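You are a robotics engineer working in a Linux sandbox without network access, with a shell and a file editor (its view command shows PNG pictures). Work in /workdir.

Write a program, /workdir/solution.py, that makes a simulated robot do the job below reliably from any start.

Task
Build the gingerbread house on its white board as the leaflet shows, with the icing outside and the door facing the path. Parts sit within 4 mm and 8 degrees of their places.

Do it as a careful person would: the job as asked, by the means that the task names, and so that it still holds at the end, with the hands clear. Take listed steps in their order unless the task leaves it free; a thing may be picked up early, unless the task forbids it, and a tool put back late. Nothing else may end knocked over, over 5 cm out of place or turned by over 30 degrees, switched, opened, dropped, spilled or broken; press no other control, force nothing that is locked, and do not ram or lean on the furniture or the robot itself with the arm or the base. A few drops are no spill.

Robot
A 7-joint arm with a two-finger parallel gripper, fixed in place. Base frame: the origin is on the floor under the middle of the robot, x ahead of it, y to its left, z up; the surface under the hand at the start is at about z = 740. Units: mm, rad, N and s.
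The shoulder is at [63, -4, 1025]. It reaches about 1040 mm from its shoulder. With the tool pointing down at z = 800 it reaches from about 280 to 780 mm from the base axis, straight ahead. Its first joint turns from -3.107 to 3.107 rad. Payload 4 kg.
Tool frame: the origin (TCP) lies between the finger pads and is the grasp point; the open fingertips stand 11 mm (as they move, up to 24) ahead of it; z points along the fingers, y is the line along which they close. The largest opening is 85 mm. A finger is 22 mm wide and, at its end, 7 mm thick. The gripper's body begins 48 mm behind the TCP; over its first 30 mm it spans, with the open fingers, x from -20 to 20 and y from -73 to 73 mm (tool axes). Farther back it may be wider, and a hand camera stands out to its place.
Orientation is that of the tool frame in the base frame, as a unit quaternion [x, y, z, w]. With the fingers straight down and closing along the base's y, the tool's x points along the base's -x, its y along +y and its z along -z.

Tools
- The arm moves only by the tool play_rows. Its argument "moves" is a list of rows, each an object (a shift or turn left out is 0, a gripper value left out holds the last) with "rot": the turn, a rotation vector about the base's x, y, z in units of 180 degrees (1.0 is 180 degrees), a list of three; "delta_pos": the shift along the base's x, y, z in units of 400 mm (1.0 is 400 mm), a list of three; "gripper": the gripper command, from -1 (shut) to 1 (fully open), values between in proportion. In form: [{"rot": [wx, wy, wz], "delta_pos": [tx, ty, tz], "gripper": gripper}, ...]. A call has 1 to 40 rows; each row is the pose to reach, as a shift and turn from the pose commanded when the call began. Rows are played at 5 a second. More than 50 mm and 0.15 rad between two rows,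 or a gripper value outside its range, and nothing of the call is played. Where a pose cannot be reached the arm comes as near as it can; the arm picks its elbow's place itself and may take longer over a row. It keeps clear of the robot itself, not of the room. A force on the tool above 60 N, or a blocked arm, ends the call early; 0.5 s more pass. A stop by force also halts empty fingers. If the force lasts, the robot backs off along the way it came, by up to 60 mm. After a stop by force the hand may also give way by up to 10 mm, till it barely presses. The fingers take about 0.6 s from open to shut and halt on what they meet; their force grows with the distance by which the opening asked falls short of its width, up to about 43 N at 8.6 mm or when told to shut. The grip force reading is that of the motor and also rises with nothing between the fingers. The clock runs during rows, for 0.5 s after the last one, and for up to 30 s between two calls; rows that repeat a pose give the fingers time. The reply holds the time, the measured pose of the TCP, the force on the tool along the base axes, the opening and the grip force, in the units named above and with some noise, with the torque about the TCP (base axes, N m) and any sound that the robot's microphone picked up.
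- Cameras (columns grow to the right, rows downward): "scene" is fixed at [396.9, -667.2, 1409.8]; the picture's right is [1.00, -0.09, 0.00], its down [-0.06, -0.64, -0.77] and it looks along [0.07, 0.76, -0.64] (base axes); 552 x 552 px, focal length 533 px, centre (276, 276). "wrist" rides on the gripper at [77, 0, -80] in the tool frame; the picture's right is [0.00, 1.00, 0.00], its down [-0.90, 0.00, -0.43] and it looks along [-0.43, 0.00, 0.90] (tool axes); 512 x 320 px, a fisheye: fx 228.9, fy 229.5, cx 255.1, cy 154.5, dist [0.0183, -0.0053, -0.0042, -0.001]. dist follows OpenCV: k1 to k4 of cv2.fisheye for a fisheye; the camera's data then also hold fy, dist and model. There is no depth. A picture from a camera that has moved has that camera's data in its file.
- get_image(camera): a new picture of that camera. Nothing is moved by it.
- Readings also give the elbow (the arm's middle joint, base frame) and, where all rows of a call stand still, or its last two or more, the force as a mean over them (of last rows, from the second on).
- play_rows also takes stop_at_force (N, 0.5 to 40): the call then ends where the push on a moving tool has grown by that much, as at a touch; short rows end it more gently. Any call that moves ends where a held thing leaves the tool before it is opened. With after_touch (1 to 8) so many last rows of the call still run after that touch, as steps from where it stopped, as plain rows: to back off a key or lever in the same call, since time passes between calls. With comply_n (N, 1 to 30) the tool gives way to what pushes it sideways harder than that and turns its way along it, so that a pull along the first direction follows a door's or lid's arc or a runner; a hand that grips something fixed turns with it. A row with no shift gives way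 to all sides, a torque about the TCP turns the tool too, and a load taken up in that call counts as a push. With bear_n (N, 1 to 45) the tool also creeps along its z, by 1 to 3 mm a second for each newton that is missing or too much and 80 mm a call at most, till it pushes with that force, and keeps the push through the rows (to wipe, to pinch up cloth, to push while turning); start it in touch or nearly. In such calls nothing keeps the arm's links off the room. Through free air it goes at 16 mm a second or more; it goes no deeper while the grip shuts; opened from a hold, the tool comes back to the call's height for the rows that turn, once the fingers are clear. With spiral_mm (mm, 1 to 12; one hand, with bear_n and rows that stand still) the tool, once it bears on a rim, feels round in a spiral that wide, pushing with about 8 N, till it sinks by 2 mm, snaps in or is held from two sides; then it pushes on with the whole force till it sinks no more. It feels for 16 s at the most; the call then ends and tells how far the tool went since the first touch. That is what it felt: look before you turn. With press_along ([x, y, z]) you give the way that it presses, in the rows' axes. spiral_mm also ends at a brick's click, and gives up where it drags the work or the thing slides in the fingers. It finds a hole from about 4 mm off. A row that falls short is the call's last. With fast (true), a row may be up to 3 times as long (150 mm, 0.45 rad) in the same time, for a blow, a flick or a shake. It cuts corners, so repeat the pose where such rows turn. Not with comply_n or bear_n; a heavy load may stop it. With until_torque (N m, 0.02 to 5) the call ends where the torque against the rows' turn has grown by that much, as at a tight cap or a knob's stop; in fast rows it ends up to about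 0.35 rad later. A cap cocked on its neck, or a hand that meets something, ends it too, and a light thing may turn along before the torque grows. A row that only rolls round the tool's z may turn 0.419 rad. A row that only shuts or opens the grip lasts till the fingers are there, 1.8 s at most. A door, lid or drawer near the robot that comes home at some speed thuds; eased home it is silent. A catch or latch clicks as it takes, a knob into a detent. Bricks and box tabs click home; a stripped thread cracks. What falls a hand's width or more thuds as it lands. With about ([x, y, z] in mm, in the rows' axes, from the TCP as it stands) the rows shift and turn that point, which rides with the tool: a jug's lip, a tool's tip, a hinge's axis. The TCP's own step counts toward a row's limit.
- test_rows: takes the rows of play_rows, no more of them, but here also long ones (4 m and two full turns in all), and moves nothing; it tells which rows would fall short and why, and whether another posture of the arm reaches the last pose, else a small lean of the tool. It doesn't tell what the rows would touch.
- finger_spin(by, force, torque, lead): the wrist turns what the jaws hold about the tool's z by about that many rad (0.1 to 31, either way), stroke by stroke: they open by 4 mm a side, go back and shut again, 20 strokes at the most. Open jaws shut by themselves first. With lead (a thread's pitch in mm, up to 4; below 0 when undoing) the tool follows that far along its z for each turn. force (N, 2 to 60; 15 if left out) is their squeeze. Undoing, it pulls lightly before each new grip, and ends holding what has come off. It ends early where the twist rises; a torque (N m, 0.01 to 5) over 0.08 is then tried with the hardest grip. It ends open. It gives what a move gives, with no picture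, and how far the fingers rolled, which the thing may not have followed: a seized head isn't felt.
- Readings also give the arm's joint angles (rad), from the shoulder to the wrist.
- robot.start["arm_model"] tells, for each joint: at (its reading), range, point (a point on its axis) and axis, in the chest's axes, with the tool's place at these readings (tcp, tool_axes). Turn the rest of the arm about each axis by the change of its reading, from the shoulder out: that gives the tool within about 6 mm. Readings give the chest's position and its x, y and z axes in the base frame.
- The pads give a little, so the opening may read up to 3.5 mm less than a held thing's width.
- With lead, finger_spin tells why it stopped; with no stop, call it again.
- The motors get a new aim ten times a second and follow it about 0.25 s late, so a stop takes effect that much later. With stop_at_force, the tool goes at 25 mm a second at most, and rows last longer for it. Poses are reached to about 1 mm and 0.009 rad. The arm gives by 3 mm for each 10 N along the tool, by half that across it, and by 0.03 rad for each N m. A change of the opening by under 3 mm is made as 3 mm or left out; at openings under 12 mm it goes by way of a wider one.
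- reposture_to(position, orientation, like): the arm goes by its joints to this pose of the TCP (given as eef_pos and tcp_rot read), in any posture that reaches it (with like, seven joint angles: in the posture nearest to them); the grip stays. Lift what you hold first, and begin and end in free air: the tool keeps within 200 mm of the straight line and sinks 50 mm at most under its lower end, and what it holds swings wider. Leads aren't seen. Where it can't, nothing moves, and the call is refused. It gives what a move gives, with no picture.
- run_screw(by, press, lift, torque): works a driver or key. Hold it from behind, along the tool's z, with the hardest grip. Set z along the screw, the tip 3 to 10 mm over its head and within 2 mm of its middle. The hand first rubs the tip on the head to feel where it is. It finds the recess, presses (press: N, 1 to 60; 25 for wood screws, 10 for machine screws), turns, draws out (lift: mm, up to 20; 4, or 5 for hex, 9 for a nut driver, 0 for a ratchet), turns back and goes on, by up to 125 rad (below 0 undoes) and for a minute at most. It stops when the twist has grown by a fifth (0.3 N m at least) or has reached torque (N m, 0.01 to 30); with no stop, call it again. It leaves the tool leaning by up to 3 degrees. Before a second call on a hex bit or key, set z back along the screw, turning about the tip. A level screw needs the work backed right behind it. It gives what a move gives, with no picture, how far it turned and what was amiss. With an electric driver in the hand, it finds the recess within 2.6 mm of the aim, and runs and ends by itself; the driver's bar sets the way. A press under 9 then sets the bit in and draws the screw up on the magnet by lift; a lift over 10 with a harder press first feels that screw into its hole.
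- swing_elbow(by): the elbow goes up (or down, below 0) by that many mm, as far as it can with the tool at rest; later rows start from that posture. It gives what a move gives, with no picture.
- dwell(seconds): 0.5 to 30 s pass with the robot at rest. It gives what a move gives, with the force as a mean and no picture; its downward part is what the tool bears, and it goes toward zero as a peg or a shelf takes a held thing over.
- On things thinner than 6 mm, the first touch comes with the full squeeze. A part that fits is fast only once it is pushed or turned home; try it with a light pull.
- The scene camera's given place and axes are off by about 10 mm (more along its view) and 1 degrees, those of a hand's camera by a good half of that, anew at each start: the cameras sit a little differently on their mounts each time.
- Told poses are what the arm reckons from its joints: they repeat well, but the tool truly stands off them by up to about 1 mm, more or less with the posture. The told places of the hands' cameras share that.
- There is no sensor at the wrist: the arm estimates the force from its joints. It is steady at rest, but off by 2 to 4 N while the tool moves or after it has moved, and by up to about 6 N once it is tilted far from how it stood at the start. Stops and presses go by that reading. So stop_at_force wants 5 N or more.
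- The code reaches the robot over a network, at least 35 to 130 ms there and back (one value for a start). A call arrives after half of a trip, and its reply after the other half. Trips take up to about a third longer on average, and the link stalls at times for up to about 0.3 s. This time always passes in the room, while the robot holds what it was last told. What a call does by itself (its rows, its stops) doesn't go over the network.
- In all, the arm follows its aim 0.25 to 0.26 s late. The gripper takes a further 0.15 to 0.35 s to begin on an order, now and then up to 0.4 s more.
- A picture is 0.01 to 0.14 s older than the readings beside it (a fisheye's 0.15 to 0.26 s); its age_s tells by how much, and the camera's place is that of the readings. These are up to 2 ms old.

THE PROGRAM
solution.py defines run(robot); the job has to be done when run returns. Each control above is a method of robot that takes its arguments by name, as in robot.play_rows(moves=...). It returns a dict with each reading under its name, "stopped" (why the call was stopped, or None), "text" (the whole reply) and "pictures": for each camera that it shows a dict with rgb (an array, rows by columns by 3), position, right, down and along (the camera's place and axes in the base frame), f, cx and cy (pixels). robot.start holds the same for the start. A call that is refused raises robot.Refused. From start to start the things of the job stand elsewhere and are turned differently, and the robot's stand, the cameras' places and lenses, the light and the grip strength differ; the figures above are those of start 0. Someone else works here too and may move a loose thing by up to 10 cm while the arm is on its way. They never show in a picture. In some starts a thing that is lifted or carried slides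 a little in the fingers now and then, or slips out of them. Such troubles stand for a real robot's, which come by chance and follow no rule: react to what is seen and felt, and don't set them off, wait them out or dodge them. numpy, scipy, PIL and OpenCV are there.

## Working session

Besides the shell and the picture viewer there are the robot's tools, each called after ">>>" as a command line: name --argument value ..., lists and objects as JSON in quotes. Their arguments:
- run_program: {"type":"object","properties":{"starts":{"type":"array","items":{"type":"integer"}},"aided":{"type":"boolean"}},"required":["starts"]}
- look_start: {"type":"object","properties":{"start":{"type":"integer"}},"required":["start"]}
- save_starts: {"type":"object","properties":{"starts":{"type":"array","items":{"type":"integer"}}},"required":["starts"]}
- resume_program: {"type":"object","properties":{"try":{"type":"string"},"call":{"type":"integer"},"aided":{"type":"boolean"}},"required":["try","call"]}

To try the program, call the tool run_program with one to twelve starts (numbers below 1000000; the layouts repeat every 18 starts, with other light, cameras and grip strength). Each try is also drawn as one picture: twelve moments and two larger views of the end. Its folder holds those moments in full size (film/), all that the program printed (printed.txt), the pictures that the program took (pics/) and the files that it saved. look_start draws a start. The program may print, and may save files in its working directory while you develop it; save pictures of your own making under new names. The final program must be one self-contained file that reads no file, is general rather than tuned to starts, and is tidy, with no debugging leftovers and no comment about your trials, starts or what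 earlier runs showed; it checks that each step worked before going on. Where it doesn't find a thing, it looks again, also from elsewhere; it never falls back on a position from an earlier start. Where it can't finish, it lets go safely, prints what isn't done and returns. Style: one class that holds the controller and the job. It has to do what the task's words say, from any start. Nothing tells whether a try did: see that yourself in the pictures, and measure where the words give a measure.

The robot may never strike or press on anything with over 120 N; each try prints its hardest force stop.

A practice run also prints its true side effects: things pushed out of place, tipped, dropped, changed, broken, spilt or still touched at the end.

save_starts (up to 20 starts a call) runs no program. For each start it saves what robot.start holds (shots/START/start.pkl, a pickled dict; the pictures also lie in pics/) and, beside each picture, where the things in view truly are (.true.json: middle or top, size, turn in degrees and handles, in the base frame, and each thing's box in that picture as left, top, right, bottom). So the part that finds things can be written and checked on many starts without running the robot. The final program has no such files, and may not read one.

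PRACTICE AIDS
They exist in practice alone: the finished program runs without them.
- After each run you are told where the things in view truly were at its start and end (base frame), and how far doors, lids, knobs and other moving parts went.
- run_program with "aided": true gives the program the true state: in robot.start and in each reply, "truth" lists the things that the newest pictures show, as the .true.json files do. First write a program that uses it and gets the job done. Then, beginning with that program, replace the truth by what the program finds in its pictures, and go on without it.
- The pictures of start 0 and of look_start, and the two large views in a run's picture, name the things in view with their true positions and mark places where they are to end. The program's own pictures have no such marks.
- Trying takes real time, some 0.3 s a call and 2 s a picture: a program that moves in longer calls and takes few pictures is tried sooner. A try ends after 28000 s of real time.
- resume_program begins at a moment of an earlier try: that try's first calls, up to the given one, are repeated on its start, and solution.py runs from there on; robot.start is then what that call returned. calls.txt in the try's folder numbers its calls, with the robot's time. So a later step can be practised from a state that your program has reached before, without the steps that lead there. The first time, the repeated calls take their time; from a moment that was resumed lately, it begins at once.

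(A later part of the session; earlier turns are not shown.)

>>> run_program --starts '[5,8,12,2]' --aided true

```text
start 5: the program ran to its end; ended at 1003 s after 532 calls; force stops 0; side effects: none; picture: runs/019_start5/film.png
truly, at the start (base frame, mm): slotted house board middle [640.0, 149.0, 750.0], turned 33.0 degrees; gingerbread window gable middle [729.0, 480.0, 807.0], turned -76.0 degrees; gingerbread door gable middle [671.0, 466.0, 807.0], turned -76.0 degrees; gingerbread wall middle [612.0, 451.0, 783.0], turned -76.0 degrees; gingerbread roof middle [645.0, -132.0, 768.0], turned -88.0 degrees; gingerbread fir tree middle [486.0, 463.0, 784.0], turned -76.0 degrees; peppermint stick middle [728.0, -69.0, 781.0], turned -88.0 degrees; gingerbread wall middle [554.0, 437.0, 783.0], turned -76.0 degrees; gingerbread roof middle [494.0, -180.0, 768.0], turned -63.0 degrees; gingerbread fir tree middle [506.0, 381.0, 784.0], turned -76.0 degrees; peppermint stick middle [732.0, -189.0, 781.0], turned -88.0 degrees; gingerbread chimney middle [805.0, -61.0, 767.0], turned 159.0 degrees; roof rack middle [605.0, -133.0, 748.0], turned -88.0 degrees
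truly, at the end (base frame, mm): slotted house board middle [640.0, 149.0, 750.0], turned 33.0 degrees; gingerbread window gable middle [601.0, 209.0, 811.0], turned -147.0 degrees; gingerbread door gable middle [660.0, 120.0, 811.0], turned 33.0 degrees; gingerbread roof middle [595.0, 141.0, 851.0], turned -57.0 degrees; gingerbread fir tree middle [588.0, 49.0, 788.0], turned 33.0 degrees; peppermint stick middle [728.0, -69.0, 781.0], turned -88.0 degrees; gingerbread roof middle [666.0, 188.0, 851.0], turned 123.0 degrees; gingerbread fir tree middle [456.0, 395.0, 784.0], turned -93.0 degrees; gingerbread chimney middle [630.0, 165.0, 882.0], turned -147.0 degrees; wall rack middle [579.0, 430.0, 748.0], turned -93.0 degrees
Stopped: the tree goes neither into its place nor back. Not done: tree, stick, stick.

start 8: the program ran to its end; ended at 720 s after 370 calls; force stops 0; side effects: none; picture: runs/019_start8/film.png
truly, at the start (base frame, mm): slotted house board middle [617.0, 65.0, 750.0], turned 82.0 degrees; gingerbread window gable middle [727.0, 317.0, 807.0], turned -101.0 degrees; gingerbread door gable middle [668.0, 328.0, 807.0], turned -101.0 degrees; gingerbread wall middle [609.0, 340.0, 783.0], turned -101.0 degrees; gingerbread roof middle [679.0, -262.0, 768.0], turned -82.0 degrees; gingerbread fir tree middle [499.0, 404.0, 784.0], turned -101.0 degrees; peppermint stick middle [755.0, -191.0, 781.0], turned -82.0 degrees; gingerbread wall middle [550.0, 351.0, 783.0], turned -101.0 degrees; gingerbread roof middle [535.0, -261.0, 768.0], turned -28.0 degrees; gingerbread fir tree middle [484.0, 321.0, 784.0], turned -101.0 degrees; peppermint stick middle [771.0, -310.0, 781.0], turned -82.0 degrees; gingerbread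 chimney middle [775.0, -76.0, 767.0], turned 118.0 degrees; roof rack middle [639.0, -268.0, 748.0], turned -82.0 degrees
truly, at the end (base frame, mm): slotted house board middle [617.0, 65.0, 750.0], turned 82.0 degrees; gingerbread window gable middle [546.0, 75.0, 811.0], turned -98.0 degrees; gingerbread door gable middle [651.0, 59.0, 811.0], turned 82.0 degrees; gingerbread roof middle [605.0, 109.0, 851.0], turned 172.0 degrees; gingerbread fir tree middle [686.0, 155.0, 788.0], turned 82.0 degrees; peppermint stick middle [691.0, 17.0, 785.0], turned 142.0 degrees; gingerbread wall middle [606.0, 119.0, 787.0], turned 172.0 degrees; gingerbread roof middle [592.0, 25.0, 851.0], turned -8.0 degrees; gingerbread fir tree middle [656.0, -42.0, 788.0], turned 81.0 degrees; peppermint stick middle [701.0, 89.0, 785.0], turned 142.0 degrees; gingerbread chimney middle [598.0, 67.0, 882.0], turned 82.0 degrees; leaflet middle [957.0, 73.0, 873.0], turned -86.0 degrees; roof rack middle [639.0, -267.0, 748.0], turned -82.0 degrees; wall rack middle [610.0, 339.0, 748.0], turned -101.0 degrees
The house is built.

start 12: the program ran to its end; ended at 924 s after 416 calls; force stops 0; side effects: none; picture: runs/019_start12/film.png
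truly, at the start (base frame, mm): slotted house board middle [682.0, 125.0, 750.0], turned 166.0 degrees; gingerbread window gable middle [703.0, 445.0, 807.0], turned -84.0 degrees; gingerbread door gable middle [644.0, 438.0, 807.0], turned -84.0 degrees; gingerbread wall middle [584.0, 432.0, 783.0], turned -84.0 degrees; gingerbread roof middle [663.0, -124.0, 768.0], turned -87.0 degrees; gingerbread fir tree middle [460.0, 460.0, 784.0], turned -84.0 degrees; peppermint stick middle [745.0, -60.0, 781.0], turned -87.0 degrees; gingerbread wall middle [524.0, 425.0, 783.0], turned -84.0 degrees; gingerbread roof middle [538.0, -131.0, 768.0], turned -87.0 degrees; gingerbread fir tree middle [469.0, 377.0, 784.0], turned -84.0 degrees; peppermint stick middle [751.0, -180.0, 781.0], turned -87.0 degrees; gingerbread chimney middle [832.0, -93.0, 767.0], turned 15.0 degrees
truly, at the end (base frame, mm): slotted house board middle [682.0, 125.0, 750.0], turned 166.0 degrees; gingerbread window gable middle [665.0, 55.0, 811.0], turned -14.0 degrees; gingerbread door gable middle [691.0, 159.0, 811.0], turned 166.0 degrees; gingerbread roof middle [637.0, 117.0, 851.0], turned -104.0 degrees; gingerbread fir tree middle [792.0, 155.0, 788.0], turned 166.0 degrees; peppermint stick middle [745.0, -60.0, 781.0], turned -87.0 degrees; gingerbread wall middle [627.0, 119.0, 787.0], turned -104.0 degrees; gingerbread roof middle [719.0, 97.0, 851.0], turned 76.0 degrees; gingerbread fir tree middle [599.0, 201.0, 788.0], turned 166.0 degrees; peppermint stick middle [653.0, 206.0, 795.0], turned -133.0 degrees; gingerbread chimney middle [678.0, 108.0, 882.0], turned -14.0 degrees; leaflet middle [949.0, 190.0, 873.0], turned -91.0 degrees; wall rack middle [552.0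, 413.0, 748.0], turned -102.0 degrees; roof rack middle [623.0, -126.0, 748.0], turned -87.0 degrees
Stopped: the tray is nowhere to be seen. Not done: stick, stick.

start 2: the program ran to its end; ended at 574 s after 295 calls; force stops 0; side effects: none; picture: runs/019_start2/film.png
truly, at the start (base frame, mm): slotted house board middle [604.0, 119.0, 750.0], turned -74.0 degrees; gingerbread window gable middle [613.0, 439.0, 807.0], turned -76.0 degrees; gingerbread door gable middle [555.0, 425.0, 807.0], turned -76.0 degrees; gingerbread wall middle [497.0, 410.0, 783.0], turned -76.0 degrees; gingerbread roof middle [552.0, -197.0, 768.0], turned 78.0 degrees; gingerbread fir tree middle [370.0, 422.0, 784.0], turned -76.0 degrees; peppermint stick middle [642.0, -143.0, 781.0], turned -88.0 degrees; gingerbread wall middle [439.0, 396.0, 783.0], turned -76.0 degrees; gingerbread roof middle [374.0, -163.0, 768.0], turned -103.0 degrees; gingerbread fir tree middle [391.0, 341.0, 784.0], turned -76.0 degrees; peppermint stick middle [646.0, -263.0, 781.0], turned -88.0 degrees; gingerbread chimney middle [706.0, -93.0, 767.0], turned -179.0 degrees; wall rack middle [497.0, 410.0, 748.0], turned -76.0 degrees
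truly, at the end (base frame, mm): slotted house board middle [604.0, 119.0, 750.0], turned -74.0 degrees; gingerbread window gable middle [673.0, 139.0, 811.0], turned 106.0 degrees; gingerbread door gable middle [571.0, 110.0, 811.0], turned -74.0 degrees; gingerbread wall middle [636.0, 74.0, 787.0], turned 16.0 degrees; gingerbread roof middle [611.0, 165.0, 851.0], turned -164.0 degrees; gingerbread fir tree middle [525.0, 200.0, 788.0], turned -74.0 degrees; peppermint stick middle [537.0, 63.0, 785.0], turned -74.0 degrees; gingerbread wall middle [608.0, 173.0, 787.0], turned -165.0 degrees; gingerbread roof middle [634.0, 84.0, 851.0], turned 16.0 degrees; gingerbread fir tree middle [578.0, 8.0, 788.0], turned -74.0 degrees; peppermint stick middle [517.0, 132.0, 785.0], turned -45.0 degrees; gingerbread chimney middle [623.0, 125.0, 882.0], turned -74.0 degrees; wall rack middle [497.0, 410.0, 748.0], turned -76.0 degrees; leaflet middle [859.0, 131.0, 873.0], turned -90.0 degrees
The house is built.
```

```bash
cd /workdir; cat runs/019_start2/dev.txt | cut -c1-170 | head -330
```

```text
#0 c2 t=4 find wrist real=4 q=[ 0.5  0.4  0.2  1.3 -0.1  1.4  2.1]
   search board 0.99 0.70 [601.29 115.76 768.09   0.01  -0.15 -74.47]
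   search leaflet 0.54 0.67 [760.53 124.74 752.36  -0.02   0.   -90.08]
#1 c4 t=8 calibrate wrist real=10 q=[0.9 0.4 0.2 1.7 0.2 0.9 1.8]
     TRUTH board [604.0, 119.0, 750.0] -74.0 0 mine-true [-2.7 -3.2  0.1]
   calibrate wrist [0.98 0.96] [0.95 1.05 5.48 0.84 0.1  0.14] [601.36 118.3  760.     0.    -0.   -74.7 ]
#2 c7 t=19 calibrate wrist real=19 q=[ 0.6  0.7  0.7  1.5 -0.5  1.1  0.4]
   calibrate wrist [0.98 0.98 0.98] [2.05 2.59 6.61 0.78 0.22 0.26] [604.51 118.34 760.     0.     0.   -74.7 ]
#3 c10 t=29 calibrate wrist real=26 q=[ 0.5  0.7  1.2  1.8 -0.9  1.2 -1.1]
   calibrate wrist [0.98 0.98 0.97 0.95] [2.82 2.63 6.62 0.76 0.07 0.49] [604.47 117.92 760.     0.     0.   -74.95]
#4 c12 t=34 survey wrist real=30 q=[-0.5  0.7  1.1  1.  -0.9  1.9 -1. ]
   search roof 0.91 0.90 [ 376.58 -162.99  755.54   -0.83   -0.7  -103.16]
   search roof 0.91 0.90 [ 553.25 -199.15  756.28   -0.95    0.62   76.97]
   search tray 0.88 0.80 [ 520.92 -208.34  755.47   -0.04   -0.09  -89.4 ]
   search chimney 0.76 0.85 [707.61 -98.73 739.66   0.01   0.01  -2.94]
#5 c14 t=43 survey wrist real=40 q=[ 0.4  0.8  0.9  0.7 -0.8  1.9 -1.2]
     TRUTH stick [642.0, -143.0, 781.0] -88.0 0 mine-true [ 3.3 -4.  -0.8]
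     TRUTH stick [646.0, -263.0, 781.0] -88.0 0 mine-true [ 0.6 -4.  -0.6]
     TRUTH chimney [706.0, -93.0, 767.0] -179.0 0 mine-true [ 1.6 -5.7 -0. ]
   search rack 0.80 0.62 [500.68 411.22 753.19  -0.02  -0.12 -76.36]
#6 c16 t=49 find wrist real=49 q=[ 0.   0.6  1.1  1.1 -0.8  1.8 -1. ]
   track roof 0.90 0.93 [-0.56 -3.11  0.15  0.59 -0.09 -0.03]
   track roof 0.79 0.90 [ 1.55  2.17 -1.32  0.94 -1.4   0.3 ]
   track tray 0.70 0.77 [-1.54 -2.06 -0.63 -0.   -0.04  0.32]
   search rack 0.63 0.64 [504.03 398.23 756.56   0.03   0.01 103.45]
   survey [0.74 0.87 0.83 0.69 0.84 0.53 0.97] [0.77 0.57 6.43 0.45 0.46 0.08]
   carry window gable 1.01 [ -0.   0. 102. 180.   0. 180.]
#7 c19 t=62 approach wrist real=62 q=[ 1.4  0.8  1.   1.6 -0.7  1.2 -1.6]
     TRUTH window gable [613.0, 439.0, 807.0] -76.0 0 mine-true [-230.1  -58.8   -1.2]
     TRUTH door gable [555.0, 425.0, 807.0] -76.0 0 mine-true [-113.8  -30.2   -1.3]
     TRUTH tree [370.0, 422.0, 784.0] -76.0 0 mine-true [235.7  57.1  -1. ]
     TRUTH wall [439.0, 396.0, 783.0] -76.0 0 mine-true [60.6 13.3 -1.4]
     TRUTH tree [391.0, 341.0, 784.0] -76.0 0 mine-true [235.1  56.6  -1. ]
   choose window gable [0.21 0.21 0.06 0.09] False [-0.07 -0.08 -0.01 -0.14 -0.04  0.16]
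   choose door gable [0.08 0.08 0.19 0.27] False [-0.55  0.83 -0.06 -0.52  0.14  0.39]
   choose wall [0.3  0.3  0.27 0.26] False [ 0.63 -0.28 -0.1   1.49  0.06 -0.55]
   choose tree [0.3  0.3  0.23 0.17] False [ 0.06 -0.09  0.03  0.2   0.02  0.01]
   choose tree [0.25 0.25 0.22 0.19] False [ 0.27 -0.12  0.09  0.3   0.05 -0.01]
   track rack 0.47 0.73 [ 2.05  0.9  -0.36 -0.09  0.01 -0.24]
#8 c21 t=66 find wrist real=66 q=[ 0.8  0.7  0.9  1.3 -0.8  1.6 -1.2]
     TRUTH wall [439.0, 396.0, 783.0] -76.0 0 mine-true [60.6 13.3 -1.4]
   track roof 0.00 0.00 [ 0. -0. -0. -0. -0.  0.]
   track roof 0.00 0.00 [-0.  0.  0.  0. -0.  0.]
   track tray 0.00 0.00 [ 0.  0.  0.  0.  0. -0.]
   search rack 0.79 0.66 [497.92 411.03 754.12  -0.04  -0.04 -75.89]
   carry window gable 17.14 [  2.08   0.   101.82 180.   -10.   180.  ]
#9 c24 t=82 approach wrist real=79 q=[ 0.7  1.1  0.3  0.5 -0.5  1.5  1.3]
   choose door gable [0.4  0.4  0.1  0.43] False [-0.    0.88 -0.06  0.72  0.02  0.34]
   track rack 0.72 0.71 [ 0.32  0.47  0.92  0.16  0.03 -0.55]
   choose window gable [0.71] False [-0.14 -0.05 -0.04 -0.06  0.02  0.01]
#10 c27 t=86 reach wrist real=84 q=[ 0.7  1.1  0.4  0.7 -0.5  1.4  1.4]
   choose tree [0.1  0.1  0.19 0.39] False [ 0.48 -0.25  0.08  0.28  0.03  0.03]
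   track rack 0.75 0.78 [ 0.09 -0.06  0.27  0.16  0.04  0.07]
   gripped window gable 6.80 30.40 [-0.3   0.25  0.71  0.02 -0.1   0.46]
#11 c30 t=90 take wrist real=91 q=[ 0.7  1.1  0.4  0.6 -0.5  1.4  1.3]
     TRUTH window gable [614.0, 439.0, 835.0] -77.0 0 mine-true [ 1.6 -0.4 -0.3]
   choose window gable [0.65] False [ 0.07  0.01 -0.11 -0.12 -0.32 -0.06]
#12 c33 t=104 approach wrist real=109 q=[ 0.6  0.9  1.   0.8 -0.5  1.6 -1.3]
     TRUTH window gable [673.0, 137.0, 936.0] 106.0 1 mine-true [ 1.   0.1 -0.9]
   choose window gable [0.63] False [-0.58  0.08 -0.24 -0.03  0.03  0.06]
   track board 0.96 0.74 [-0.02  0.47  0.47 -0.03 -0.03  0.05]
#13 c35 t=106 approach wrist real=112 q=[ 0.7  1.   0.9  1.  -0.6  1.4 -1.2]
     TRUTH window gable [672.0, 138.0, 847.0] 106.0 0 mine-true [ 1.   0.1 -0.5]
   choose window gable [0.68] False [-0.54  0.08 -0.18 -0.04  0.02  0.07]
   track board 0.99 0.70 [-0.22  0.02 -0.5  -0.12 -0.02  0.04]
#14 c38 t=109 put wrist real=117 q=[ 0.7  1.   0.9  1.  -0.6  1.3 -1.2]
     TRUTH window gable [673.0, 138.0, 826.0] 106.0 0 mine-true [ 0.4 -0.1 -1.3]
   choose window gable [0.66] False [-0.51  0.05 -0.23 -0.08  0.04  0.04]
   track board 0.99 0.69 [ 0.15 -0.13 -0.22 -0.13  0.   -0.01]
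   entry window gable [ 0.3   0.18 14.65 -0.27 -0.18 -0.1 ]
   sunk window gable [ 0.07 -0.56 -0.14 -0.22 -0.02 -0.05] [-0.9  0.   4. ]
#15 c43 t=117 release wrist real=126 q=[ 0.7  1.   1.   1.  -0.6  1.4 -1.2]
   track board 0.99 0.71 [-0.25 -0.12  0.11 -0.02  0.06 -0.09]
   choose window gable [0.88] False [-0.06  0.08 -0.12  0.05  0.02 -0.17]
   present window gable 0.97 0.93 [-0.06  0.08 -0.12  0.05  0.02 -0.17]
   carry wall 1.55 [ -0.   0.  62. 180.   0. 180.]
#16 c47 t=133 approach wrist real=139 q=[ 0.9  0.7  0.2  1.3 -0.1  1.2  1.1]
   track rack 0.76 0.71 [ 0.67  0.36 -0.77 -0.16 -0.03  0.14]
#17 c49 t=135 approach wrist real=141 q=[ 0.9  0.7  0.2  1.4 -0.1  1.   1.1]
   track rack 0.75 0.69 [-0.23 -0.26  0.75 -0.02  0.05  0.03]
   choose wall [0.78] False [-0.05 -0.01  0.01  0.03 -0.   -0.23]
#18 c52 t=139 reach wrist real=144 q=[ 0.9  0.8  0.2  1.4 -0.2  0.9  1.1]
   track rack 0.70 0.69 [-0.09  0.01  0.16  0.07  0.01  0.07]
   gripped wall 6.80 29.90 [-0.21 -0.12  0.69 -0.16 -0.11  0.39]
#19 c55 t=143 take wrist real=150 q=[ 0.9  0.8  0.2  1.4 -0.1  1.   1.1]
     TRUTH wall [439.0, 396.0, 811.0] -77.0 0 mine-true [ 1.1 -0.  -1.2]
   choose wall [0.74] False [-0.08  0.08 -0.07 -0.09  0.1  -0.14]
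#20 c57 t=150 approach wrist real=160 q=[ 0.6  0.7  0.6  1.2 -0.4  1.3  0.2]
     TRUTH wall [603.0, 172.0, 912.0] -164.0 0 mine-true [ 0.6 -0.1 -1. ]
   choose wall [0.26 0.3  0.28 0.2  0.21 0.17 0.11 0.16 0.26] False [ 0.13  0.23 -0.07  0.01  0.52  0.15]
   track board 0.97 0.71 [-0.2   0.54  0.72  0.06 -0.01 -0.1 ]
#21 c59 t=153 approach wrist real=165 q=[ 0.6  0.8  0.5  1.3 -0.4  1.1  0.3]
     TRUTH wall [603.0, 173.0, 823.0] -165.0 1 mine-true [ 0.3 -0.2 -1.3]
   choose wall [0.68] False [ 0.43  0.11 -0.11  0.12  0.56 -0.14]
   track board 0.97 0.72 [ 0.21 -0.47 -0.49 -0.05  0.09  0.12]
#22 c62 t=157 put wrist real=171 q=[ 0.6  0.9  0.5  1.3 -0.4  1.1  0.3]
     TRUTH wall [609.0, 173.0, 802.0] -164.0 1 mine-true [ 0.   0.4 -1. ]
   choose wall [0.79] False [-0.03  0.01 -0.1   0.01 -0.2  -0.12]
   track board 0.93 0.66 [-0.47  0.51  0.44 -0.16 -0.04 -0.54]
   entry wall [-0.23  0.35 14.29 -0.03 -0.55  0.6 ]
   short stopped in row 10: the force on the tool changed by as much as was asked; the commanded pose now lies on the row's line, as far along as the tool got [-0.2  0.4 
#23 c65 t=161 sink wrist real=177 q=[ 0.6  0.9  0.5  1.3 -0.5  1.1  0.3]
     TRUTH wall [608.0, 174.0, 793.0] -165.0 0 mine-true [ 0.4  0.  -0.8]
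   choose wall [0.8] False [ 0.04 -0.   -0.13 -0.   -0.15 -0.14]
   track board 0.95 0.70 [ 0.08 -0.46 -0.12  0.2  -0.02  0.07]
   sunk wall [ 0.25 -0.45  5.5  -0.26 -0.01  0.07] [-0.2  0.4 -1.5]
   sunk wall [ 0.22 -0.07 -1.1  -0.4  -0.13  0.08] [-0.7  0.1  0.4]
#24 c70 t=171 release wrist real=190 q=[ 0.6  0.8  0.5  1.3 -0.4  1.1  0.3]
   track board 0.94 0.68 [ 0.04  0.31 -0.46  0.05 -0.06  0.  ]
   choose wall [0.84] False [-0.   -0.   -0.06  0.05 -0.02 -0.09]
   present wall 0.98 0.88 [-0.   -0.   -0.06  0.05 -0.02 -0.09]
   carry wall 29.67 [-35.08   0.    68.82 180.   -10.    -0.  ]
#25 c73 t=181 approach wrist real=198 q=[ 1.2  1.   0.9  0.8 -0.6  1.6 -1.9]
   track rack 0.71 0.68 [-0.31 -0.42 -1.07 -0.06 -0.05 -0.  ]
#26 c75 t=183 approach wrist real=201 q=[ 1.2  1.1  0.9  0.9 -0.6  1.5 -1.8]
   track rack 0.75 0.74 [ 0.04 -0.09 -0.13 -0.09 -0.02  0.09]
   choose wall [0.58] False [ 0.07  0.01 -0.   -0.04  0.02 -0.18]
#27 c78 t=187 reach wrist real=204 q=[ 1.2  1.1  0.9  1.  -0.6  1.4 -1.8]
   track rack 0.73 0.71 [-0.42 -0.04  1.59  0.05 -0.05  0.04]
   gripped wall 6.80 30.80 [ 0.28 -0.1   1.27 -0.09 -0.15  0.38]
#28 c81 t=191 take wrist real=211 q=[ 1.2  1.1  0.9  0.9 -0.6  1.5 -1.8]
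     TRUTH wall [497.0, 410.0, 811.0] -76.0 0 mine-true [ 0.5  0.5 -0.4]
   choose wall [0.85] False [ 0.18 -0.02 -0.25  0.02 -0.15 -0.16]
#29 c83 t=197 approach wrist real=220 q=[ 0.5  0.5  0.6  1.5 -0.4  1.1  0.5]
     TRUTH wall [630.0, 73.0, 942.0] 15.0 0 mine-true [ 0.6 -0.2 -0.8]
   choose wall [0.86] False [ 0.17 -0.07 -0.28  0.07 -0.04 -0.07]
   track board 0.93 0.72 [ 0.55 -0.02  0.03  0.04  0.07  0.34]
#30 c85 t=200 approach wrist real=224 q=[ 0.4  0.7  0.5  1.6 -0.5  0.8  0.6]
     TRUTH wall [630.0, 72.0, 821.0] 15.0 0 mine-true [ 1.1  0.1 -0.7]
   choose wall [0.81] False [ 0.24 -0.06 -0.22  0.06  0.03 -0.06]
   track board 0.89 0.67 [-0.29  0.1  -0.28 -0.06 -0.03  0.15]
#31 c88 t=204 put wrist real=231 q=[ 0.4  0.7  0.5  1.6 -0.5  0.8  0.6]
     TRUTH wall [635.0, 74.0, 801.0] 15.0 0 mine-true [ 1.7  0.1 -1.1]
   choose wall [0.74] False [ 0.34 -0.02 -0.12  0.02  0.06 -0.09]
   track board 0.96 0.66 [-0.19  0.39 -0.38 -0.03 -0.06 -0.12]
   entry wall [ 0.14 -0.23 14.47 -0.05  0.17 -0.14]
   short stopped in row 10: the force on the tool changed by as much as was asked; the commanded pose now lies on the row's line, as far along as the tool got [ 0.4  0.7 
#32 c91 t=208 sink wrist real=237 q=[ 0.4  0.7  0.5  1.7 -0.5  0.7  0.6]
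     TRUTH wall [636.0, 74.0, 793.0] 15.0 1 mine-true [ 0.6 -0.  -0.6]
   choose wall [0.69] False [ 0.32 -0.01 -0.18  0.01 -0.03 -0.08]
   track board 0.96 0.65 [ 0.03 -0.37  0.33 -0.03 -0.03  0.01]
   sunk wall [ 0.59 -0.35  6.44  0.03 -0.65 -0.07] [ 0.4  0.7 -1. ]
   sunk wall [ 0.15  0.01  0.04 -0.02 -0.01 -0.06] [0.5 0.5 0.8]
#33 c96 t=218 release wrist real=250 q=[ 0.4  0.7  0.5  1.6 -0.5  0.8  0.6]
   track board 0.87 0.71 [ 0.37  0.06 -0.   -0.06  0.05  0.04]
   choose wall [0.59] False [-0.05  0.01 -0.01 -0.03 -0.02  0.07]
   present wall 0.72 0.88 [-0.05  0.01 -0.01 -0.03 -0.02  0.07]
   carry door gable 0.79 [ -0.   0. 102. 180.   0. 180.]
#34 c99 t=227 approach wrist real=258 q=[ 0.8  0.9  0.2  0.7 -0.2  1.5  1.2]
   track rack 0.72 0.68 [-0.58  1.22  0.5   0.23 -0.02 -0.29]
#35 c101 t=229 approach wrist real=260 q=[ 0.8  1.   0.2  0.8 -0.2  1.4  1.2]
   track rack 0.72 0.67 [ 0.87 -0.34 -0.47 -0.    0.05 -0.15]
   choose door gable [0.75] False [ 0.06 -0.05 -0.1  -0.02 -0.02 -0.03]
#36 c104 t=233 reach wrist real=263 q=[ 0.8  1.   0.2  0.9 -0.2  1.3  1.2]
   choose tree [0.45 0.45 0.4  0.55] False [ 0.02  0.31 -0.12 -0.95 -0.01  0.01]
   track rack 0.73 0.68 [-1.4  -0.19  0.89  0.13 -0.1   0.04]
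   gripped door gable 6.80 30.40 [-1.78  0.53  1.18  0.1   0.08  0.22]
#37 c107 t=237 take wrist real=269 q=[ 0.8  1.   0.2  0.8 -0.2  1.3  1.2]
     TRUTH door gable [556.0, 425.0, 835.0] -77.0 0 mine-true [0.6 1.5 0.7]
   choose door gable [0.33 0.37 0.23 0.17 0.17 0.13 0.22 0.12 0.11] False [ 1.06  0.12 -0.26 -0.11  0.09  0.03]
#38 c109 t=242 approach wrist real=276 q=[ 0.3  0.5  0.2  1.3 -0.1  1.3  1.7]
     TRUTH door gable [564.0, 108.0, 934.0] -74.0 0 mine-true [ 1.3 -0.3  0.7]
   choose door gable [0.39 0.15 0.15 0.14 0.15 0.26 0.26 0.13 0.12] False [ 0.95  0.09 -0.34 -0.03  0.2   0.01]
   track board 0.89 0.61 [ 0.26 -0.61  0.83  0.05 -0.11 -0.06]
#39 c111 t=245 approach wrist real=280 q=[ 0.3  0.6  0.2  1.5 -0.2  1.   1.8]
     TRUTH door gable [564.0, 107.0, 845.0] -74.0 0 mine-true [1.2 0.4 0.8]
   choose door gable [0.42 0.36 0.18 0.15 0.19 0.32 0.27 0.1  0.1 ] False [ 1.11  0.    0.03 -0.07  0.05  0.01]
   track board 0.87 0.58 [-0.21  0.52  0.36  0.02  0.02  0.01]
#40 c114 t=249 put wrist real=286 q=[ 0.4  0.7  0.2  1.5 -0.2  1.   1.8]
     TRUTH door gable [571.0, 110.0, 825.0] -75.0 0 mine-true [ 0.7 -0.4  0.8]
   choose door gable [0.3  0.4  0.17 0.14 0.16 0.29 0.11 0.11 0.09] False [ 1.    0.09 -0.1  -0.11  0.13 -0.  ]
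   track board 0.85 0.48 [-0.18 -0.14 -0.4  -0.01 -0.01 -0.  ]
   entry door gable [ 0.4   0.66 14.92 -0.16 -0.27 -0.41]
   sunk door gable [ 0.05  0.43  0.66 -0.21  0.08  0.1 ] [0.2 0.2 4.1]
#41 c119 t=258 release wrist real=297 q=[ 0.3  0.6  0.2  1.5 -0.1  1.1  1.7]
   track board 0.90 0.58 [ 0.24 -0.26 -0.02 -0.15  0.1  -0.06]
   choose door gable [0.74] False [ 0.21  0.17 -0.03  0.06  0.02 -0.  ]
   present door gable 0.85 0.91 [ 0.21  0.17 -0.03  0.06  0.02 -0.  ]
   carry roof 1.19 [ -0.  -0.  33. 180.   0. -90.]
#42 c123 t=271 approach wrist real=307 q=[ 0.   0.7  0.8  1.4 -0.5  1.2  0.6]
   track roof 0.83 0.91 [ 0.65 -0.52 -0.01 -0.76 -0.6  -0.19]
#43 c125 t=273 approach wrist real=309 q=[-0.   0.8  0.7  1.5 -0.6  1.   0.6]
   track roof 0.85 0.93 [ 0.18 -0.04 -0.31  0.18 -0.06 -0.05]
#44 c128 t=276 reach wrist real=312 q=[-0.   0.9  0.6  1.6 -0.6  0.9  0.7]
   track roof 0.85 0.90 [ 0.01  0.12 -0.05  0.54  0.04  0.02]
   gripped roof 18.00 16.60 [-0.45 -0.04 -2.    0.11 -0.26  0.25]
#45 c131 t=280 take wrist real=316 q=[-0.   0.9  0.7  1.5 -0.6  1.   0.7]
     TRUTH roof [552.0, -197.0, 774.0] 78.0 0 mine-true [ 1.4 -0.   0. ]
   choose roof [0.74] False [-0.36  0.22 -0.45  0.02  0.11  0.05]
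#46 c133 t=282 take wrist real=319 q=[-0.   0.8  0.7  1.5 -0.6  1.   0.6]
     TRUTH roof [552.0, -198.0, 801.0] 78.0 0 mine-true [ 0.8  0.6 -0.1]
   choose roof [0.76] False [-0.02  0.15 -0.31 -0.01  0.16  0.05]
#47 c135 t=290 approach wrist real=330 q=[0.9 0.9 0.5 0.9 0.3 1.6 1.3]
     TRUTH roof [604.0, 188.0, 971.0] -164.0 40 mine-true [ 1.4 -1.6  0.1]
   choose roof [0.69] False [0.26 0.05 0.06 0.17 0.41 0.14]
   track board 0.88 0.53 [ 1.27  0.38 -0.64  0.04 -0.02 -0.28]
#48 c137 t=293 approach wrist real=333 q=[0.9 1.  0.5 1.1 0.3 1.4 1.2]
     TRUTH roof [605.0, 186.0, 879.0] -165.0 40 mine-true [ 1.4 -0.8 -0. ]
   choose roof [0.69] False [ 0.24  0.09 -0.05  0.06  0.36  0.17]
   track board 0.92 0.54 [-0.8   0.07  0.38 -0.01  0.02  0.31]
#49 c140 t=296 put wrist real=338 q=[0.9 1.  0.5 1.1 0.3 1.3 1.2]
     TRUTH roof [608.0, 174.0, 863.0] -165.0 40 mine-true [ 1.7 -1.3  0.8]
   choose roof [0.7] False [ 0.21  0.14 -0.06  0.14  0.3   0.14]
   track board 0.86 0.53 [ 0.13  0.27 -0.02 -0.02 -0.01  0.03]
   entry roof [ 0.15  0.34 15.53  0.22 -0.09 -0.09]
   sunk roof [-0.29 -0.21  0.11 -0.2   0.22 -0.21] [-0.6  1.2  2.6]
#50 c145 t=304 release wrist real=349 q=[0.9 1.  0.5 1.1 0.3 1.4 1.2]
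   track board 0.83 0.66 [ 0.18 -0.2  -0.38 -0.02  0.02 -0.06]
   choose roof [0.76] False [ 0.02 -0.11  0.04 -0.2   0.41 -0.04]
   present roof 0.83 0.92 [ 0.02 -0.11  0.04 -0.2   0.41 -0.04]
   carry roof 4.29 [  0.   0.  33. 180.   0.  90.]
#51 c148 t=314 approach wrist real=356 q=[ 0.2  0.4  0.9  2.  -0.3  0.9  0.6]
   track roof 0.86 0.88 [-0.12 -0.01 -0.53  1.31  0.   -0.08]
#52 c150 t=316 approach wrist real=358 q=[ 0.   0.5  0.7  2.2 -0.6  0.7  0.9]
   track roof 0.82 0.84 [-0.15  0.2   0.15 -0.33  0.1  -0.15]
#53 c153 t=320 reach wrist real=361 q=[-0.   0.6  0.6  2.2 -0.7  0.6  1. ]
   track roof 0.78 0.82 [-0.02 -0.53 -0.01 -0.4  -0.1   0.06]
   gripped roof 18.00 17.10 [-0.6  -0.02 -2.    0.05  0.29  0.23]
#54 c156 t=324 take wrist real=364 q=[-0.   0.6  0.6  2.2 -0.7  0.6  0.9]
     TRUTH roof [374.0, -164.0, 774.0] -103.0 0 mine-true [ 0.8  0.7 -0.4]
   choose roof [0.66] False [ 0.34 -0.07  0.37  0.51  0.03  0.11]
#55 c158 t=326 take wrist real=367 q=[ 0.   0.5  0.7  2.1 -0.6  0.7  0.9]
     TRUTH roof [375.0, -164.0, 802.0] -103.0 0 mine-true [ 0.5 -0.1  0.1]
   choose roof [0.67] False [-0.03 -0.04 -0.11  0.1  -0.02  0.05]
#56 c160 t=333 approach wrist real=376 q=[-0.2  1.   0.1  0.8 -0.7  1.7  2.1]
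     TRUTH roof [640.0, 60.0, 938.0] 16.0 39 mine-true [ 0.4 -0.4  1. ]
   choose roof [0.75] False [-0.14 -0.05  0.06  0.6  -0.16  0.09]
   track board 0.76 0.69 [-1.69 -0.11 -0.2  -0.04 -0.1   0.41]
#57 c162 t=336 approach wrist real=379 q=[-0.2  1.   0.1  0.9 -0.7  1.6  2.2]
     TRUTH roof [640.0, 63.0, 879.0] 16.0 39 mine-true [ 0.3 -0.7  0.6]
   choose roof [0.69] False [-0.19 -0.1  -0.01  0.45 -0.21  0.14]
   track board 0.83 0.61 [-0.08 -0.25 -0.65 -0.07  0.03  0.01]
#58 c165 t=339 put wrist real=384 q=[-0.2  1.   0.1  1.  -0.7  1.6  2.2]
     TRUTH roof [637.0, 75.0, 862.0] 16.0 39 mine-true [ 0.4 -0.2  0.4]
   choose roof [0.61] False [-0.18  0.04  0.19  0.65 -0.16  0.1 ]
   track board 0.77 0.62 [ 0.4   0.26  0.38 -0.04 -0.07 -0.05]
   entry roof [ 0.28 -0.25 15.54  0.37 -0.32 -0.1 ]
   sunk roof [ 0.55  0.72  1.24 -0.04 -0.02 -0.23] [-0.8 -1.4  1.6]
#59 c170 t=348 release wrist real=397 q=[-0.2  1.   0.1  0.9 -0.6  1.6  2.2]
   track board 0.76 0.79 [-0.1   0.13  0.56 -0.1   0.28  0.04]
   choose roof [0.72] False [ 0.03 -0.34 -0.54  0.21 -0.47  0.15]
   present roof 0.84 0.92 [ 0.03 -0.34 -0.54  0.21 -0.47  0.15]
   carry chimney 2.25 [  0.  -0.  62. 180.   0.  -0.]
#60 c173 t=359 approach wrist real=406 q=[ 0.1  1.   0.7  0.8 -0.6  1.5  0.4]
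   track chimney 0.99 0.93 [-0.01  0.4   0.    0.    0.02  2.53]
#61 c175 t=362 approach wrist real=408 q=[ 0.1  1.1  0.6  0.9 -0.6  1.3  0.4]
   track chimney 0.94 0.92 [-0.02  0.22  0.    0.    0.01  0.13]
#62 c178 t=365 reach wrist real=411 q=[ 0.1  1.1  0.6  1.  -0.6  1.2  0.5]
   track chimney 0.92 0.88 [-0.1  -0.08  0.    0.    0.02  0.19]
   gripped chimney 18.00 31.00 [ 0.23 -0.33  0.48 -0.05  0.15  0.36]
#63 c181 t=369 take wrist real=416 q=[ 0.1  1.1  0.6  0.9 -0.6  1.3  0.5]
     TRUTH chimney [706.0, -94.0, 796.0] -179.0 0 mine-true [ 0.4  0.7 -1.1]
   choose chimney [0.77] False [-0.23 -0.21  0.06 -0.24  0.15 -0.2 ]
#64 c183 t=378 approach wrist real=427 q=[ 0.4  0.7  0.4  1.  -0.2  1.5  1.8]
     TRUTH chimney [623.0, 124.0, 961.0] -74.0 1 mine-true [ 1.4 -0.2 -0.3]
   choose chimney [0.74] False [-0.39 -0.23  0.14 -0.12  0.29 -0.08]
   track board 0.75 0.78 [ 0.29  0.21  0.22 -0.05 -0.45 -0.12]
#65 c185 t=380 approach wrist real=430 q=[ 0.4  0.7  0.3  1.1 -0.2  1.4  1.8]
     TRUTH chimney [623.0, 127.0, 931.0] -74.0 0 mine-true [ 0.8 -0.9 -0.6]
   choose chimney [0.76] False [ 0.05 -0.14  0.12 -0.05 -0.13 -0.27]
   choose roof [0.6] False [ 0.44 -1.99  0.83  0.87 -0.46  0.06]
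   track board 0.75 0.77 [-0.07 -0.24 -0.77 -0.04 -0.18 -0.01]
#66 c188 t=384 put wrist real=436 q=[ 0.4  0.7  0.3  1.2 -0.2  1.3  1.8]
     TRUTH chimney [622.0, 126.0, 910.0] -74.0 0 mine-true [ 1.3 -0.1 -0.5]
   choose chimney [0.52 0.48 0.2  0.04 0.21 0.19 0.18 0.15 0.2 ] False [ 0.07 -0.05 -0.01  0.01 -0.15 -0.22]
   choose roof [0.63] False [ 0.43 -1.38  0.53  1.04 -0.3   0.02]
   track board 0.78 0.79 [-0.03  0.08  0.03 -0.    0.   -0.1 ]
   entry chimney [ 0.4   0.4  28.51 -0.34 -0.03  0.31]
   sunk chimney [-0.46 -0.37  1.15  0.11 -0.15 -0.24] [-0.5 -1.3  3.2]
#67 c193 t=394 release wrist real=448 q=[ 0.4  0.7  0.4  1.1 -0.2  1.3  1.8]
   choose roof [0.57] False [ 0.19 -1.58  0.36  1.33 -0.25  0.26]
   choose chimney [0.62] False [-0.76 -0.58  0.58 -0.82  0.04 -1.  ]
   track board 0.76 0.83 [ 0.08 -0.28 -0.08  0.03 -0.03  0.07]
   choose chimney [0.62] False [-0.76 -0.58  0.58 -0.82  0.04 -1.  ]
   present chimney 0.87 0.98 [-0.76 -0.58  0.58 -0.82  0.04 -1.  ]
   carry tree 0.85 [ -0.   0.  58. 180.   0. 180.]
#68 c196 t=401 approach wrist real=454 q=[ 1.1  0.6  0.3  1.4 -0.2  1.2  1. ]
   track rack 0.84 0.74 [ 0.83 -0.26  0.21 -0.23 -0.01  0.17]
#69 c198 t=403 approach wrist real=457 q=[ 1.1  0.7  0.3  1.5 -0.2  1.   1.1]
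   track rack 0.92 0.77 [ 0.45  0.3  -0.41 -0.12  0.11  0.01]
   choose tree [0.69] False [ 0.37  0.16  0.02  0.16  0.   -0.03]
#70 c201 t=407 reach wrist real=461 q=[ 1.1  0.8  0.3  1.5 -0.2  0.9  1.1]
   track rack 0.83 0.77 [-0.37  0.13 -0.25  0.   -0.01  0.14]
   gripped tree 6.80 30.50 [-0.41  0.09 -0.79 -0.31 -0.11 -0.03]
#71 c204 t=411 take wrist real=468 q=[ 1.1  0.7  0.3  1.5 -0.2  0.9  1.1]
     TRUTH tree [371.0, 422.0, 812.0] -76.0 0 mine-true [ 1.  1. -0.]
   choose tree [0.63] False [ 0.69  0.3   0.02 -0.19 -0.09 -0.06]
#72 c206 t=415 approach wrist real=475 q=[ 0.6  0.5  0.4  1.3 -0.2  1.3  1.6]
     TRUTH tree [525.0, 200.0, 971.0] -74.0 1 mine-true [ 1.  -0.   0.2]
   choose tree [0.73] False [ 0.83  0.    0.02 -0.   -0.1   0.01]
   track board 0.88 0.72 [ 0.12 -0.4   1.18 -0.04 -0.04 -0.22]
#73 c208 t=418 approach wrist real=480 q=[ 0.6  0.7  0.3  1.6 -0.3  0.9  1.6]
     TRUTH tree [525.0, 200.0, 823.0] -75.0 1 mine-true [ 0.9  0.1 -0.3]
   choose tree [0.73] False [ 0.33  0.24  0.07 -0.28  0.22 -0.01]
   track board 0.92 0.52 [-1.09 -0.12  0.75 -0.06  0.05 -0.3 ]
#74 c211 t=422 put wrist real=486 q=[ 0.6  0.7  0.3  1.6 -0.3  0.9  1.6]
     TRUTH tree [524.0, 201.0, 802.0] -75.0 1 mine-true [1.4 0.1 0.4]
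   choose tree [0.71] False [ 0.74  0.3   0.04 -0.23 -0.07 -0.05]
   track board 0.91 0.46 [ 0.05  0.04  0.5  -0.01 -0.   -0.02]
   entry tree [ 0.51 -0.91 13.31 -0.09 -0.53 -0.01]
   short stopped in row 9: the force on the tool changed by as much as was asked; the commanded pose now lies on the row's line, as far along as the tool got [-0.6  0.6 -
#75 c214 t=426 sink wrist real=493 q=[ 0.6  0.7  0.3  1.6 -0.3  0.9  1.6]
     TRUTH tree [525.0, 202.0, 796.0] -75.0 1 mine-true [ 1.4 -0.3  0.1]
   choose tree [0.75] False [ 0.76  0.39  0.03 -0.24 -0.05 -0.07]
   track board 0.85 0.47 [-0.08 -0.17 -0.01 -0.01  0.   -0.01]
   sunk tree [-0.13  0.56  6.98  0.19 -0.12  0.  ] [-0.6  0.6 -0.3]
   short stopped in row 6: the force on the tool changed by as much as was asked; the commanded pose now lies on the row's line, as far along as the tool got [-0.5 -0.4 -
#76 c217 t=432 sink wrist real=506 q=[ 0.6  0.7  0.3  1.6 -0.3  0.9  1.6]
     TRUTH tree [525.0, 201.0, 795.0] -75.0 1 mine-true [ 1.7 -0.4 -0.8]
   choose tree [0.72] False [ 0.82  0.29  0.01 -0.26 -0.09 -0.03]
   track board 0.91 0.46 [ 0.06  0.26 -0.23 -0.01  0.02  0.03]
   sunk tree [ 0.94  0.19  5.31  0.15 -0.18  0.04] [-0.5 -0.4 -1.5]
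   sunk tree [ 0.76 -0.21 -0.51 -0.08 -0.28  0.09] [-2.4 -0.7  0.1]
#77 c222 t=442 release wrist real=524 q=[ 0.6  0.7  0.3  1.6 -0.2  1.   1.6]
   track board 0.91 0.50 [ 0.09 -0.3  -0.44  0.18  0.13  0.18]
   choose tree [0.76] False [ 0.43  0.01  0.05  0.25  0.05 -0.03]
   present tree 0.92 0.79 [ 0.43  0.01  0.05  0.25  0.05 -0.03]
   carry tree 1.19 [  0.  -0.  58. 180.   0.  -0.]
#78 c226 t=458 approach wrist real=536 q=[ 1.5  0.7  1.2  1.6 -0.7  1.3 -1.5]
   choose tree [0.36 0.36 0.23 0.15] False [-0.18  0.22  0.01  0.1  -0.03  0.05]
   track rack 0.71 0.67 [ 2.47 -1.02 -0.24 -0.09  0.04  0.13]
#79 c228 t=460 approach wrist real=539 q=[ 1.4  0.8  1.1  1.7 -0.8  1.1 -1.4]
   track rack 0.88 0.67 [-2.04  0.13 -0.63 -0.1  -0.05 -0.31]
   choose tree [0.54 0.54 0.24 0.19] False [-0.12 -0.07  0.02 -0.18 -0.02 -0.01]
#80 c231 t=464 reach wrist real=542 q=[ 1.4  0.9  1.   1.7 -0.9  1.  -1.4]
   track rack 0.87 0.71 [-0.1   0.08  0.32 -0.05 -0.    0.15]
   gripped tree 6.80 30.80 [-0.25  0.34  0.37  0.07  0.03  0.09]
#81 c234 t=468 take wrist real=548 q=[ 1.4  0.8  1.1  1.7 -0.8  1.1 -1.4]
     TRUTH tree [392.0, 341.0, 812.0] -76.0 0 mine-true [-0.   0.  -0.1]
   choose tree [0.56] False [-0.01  0.31 -0.02  0.04  0.06  0.09]
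```

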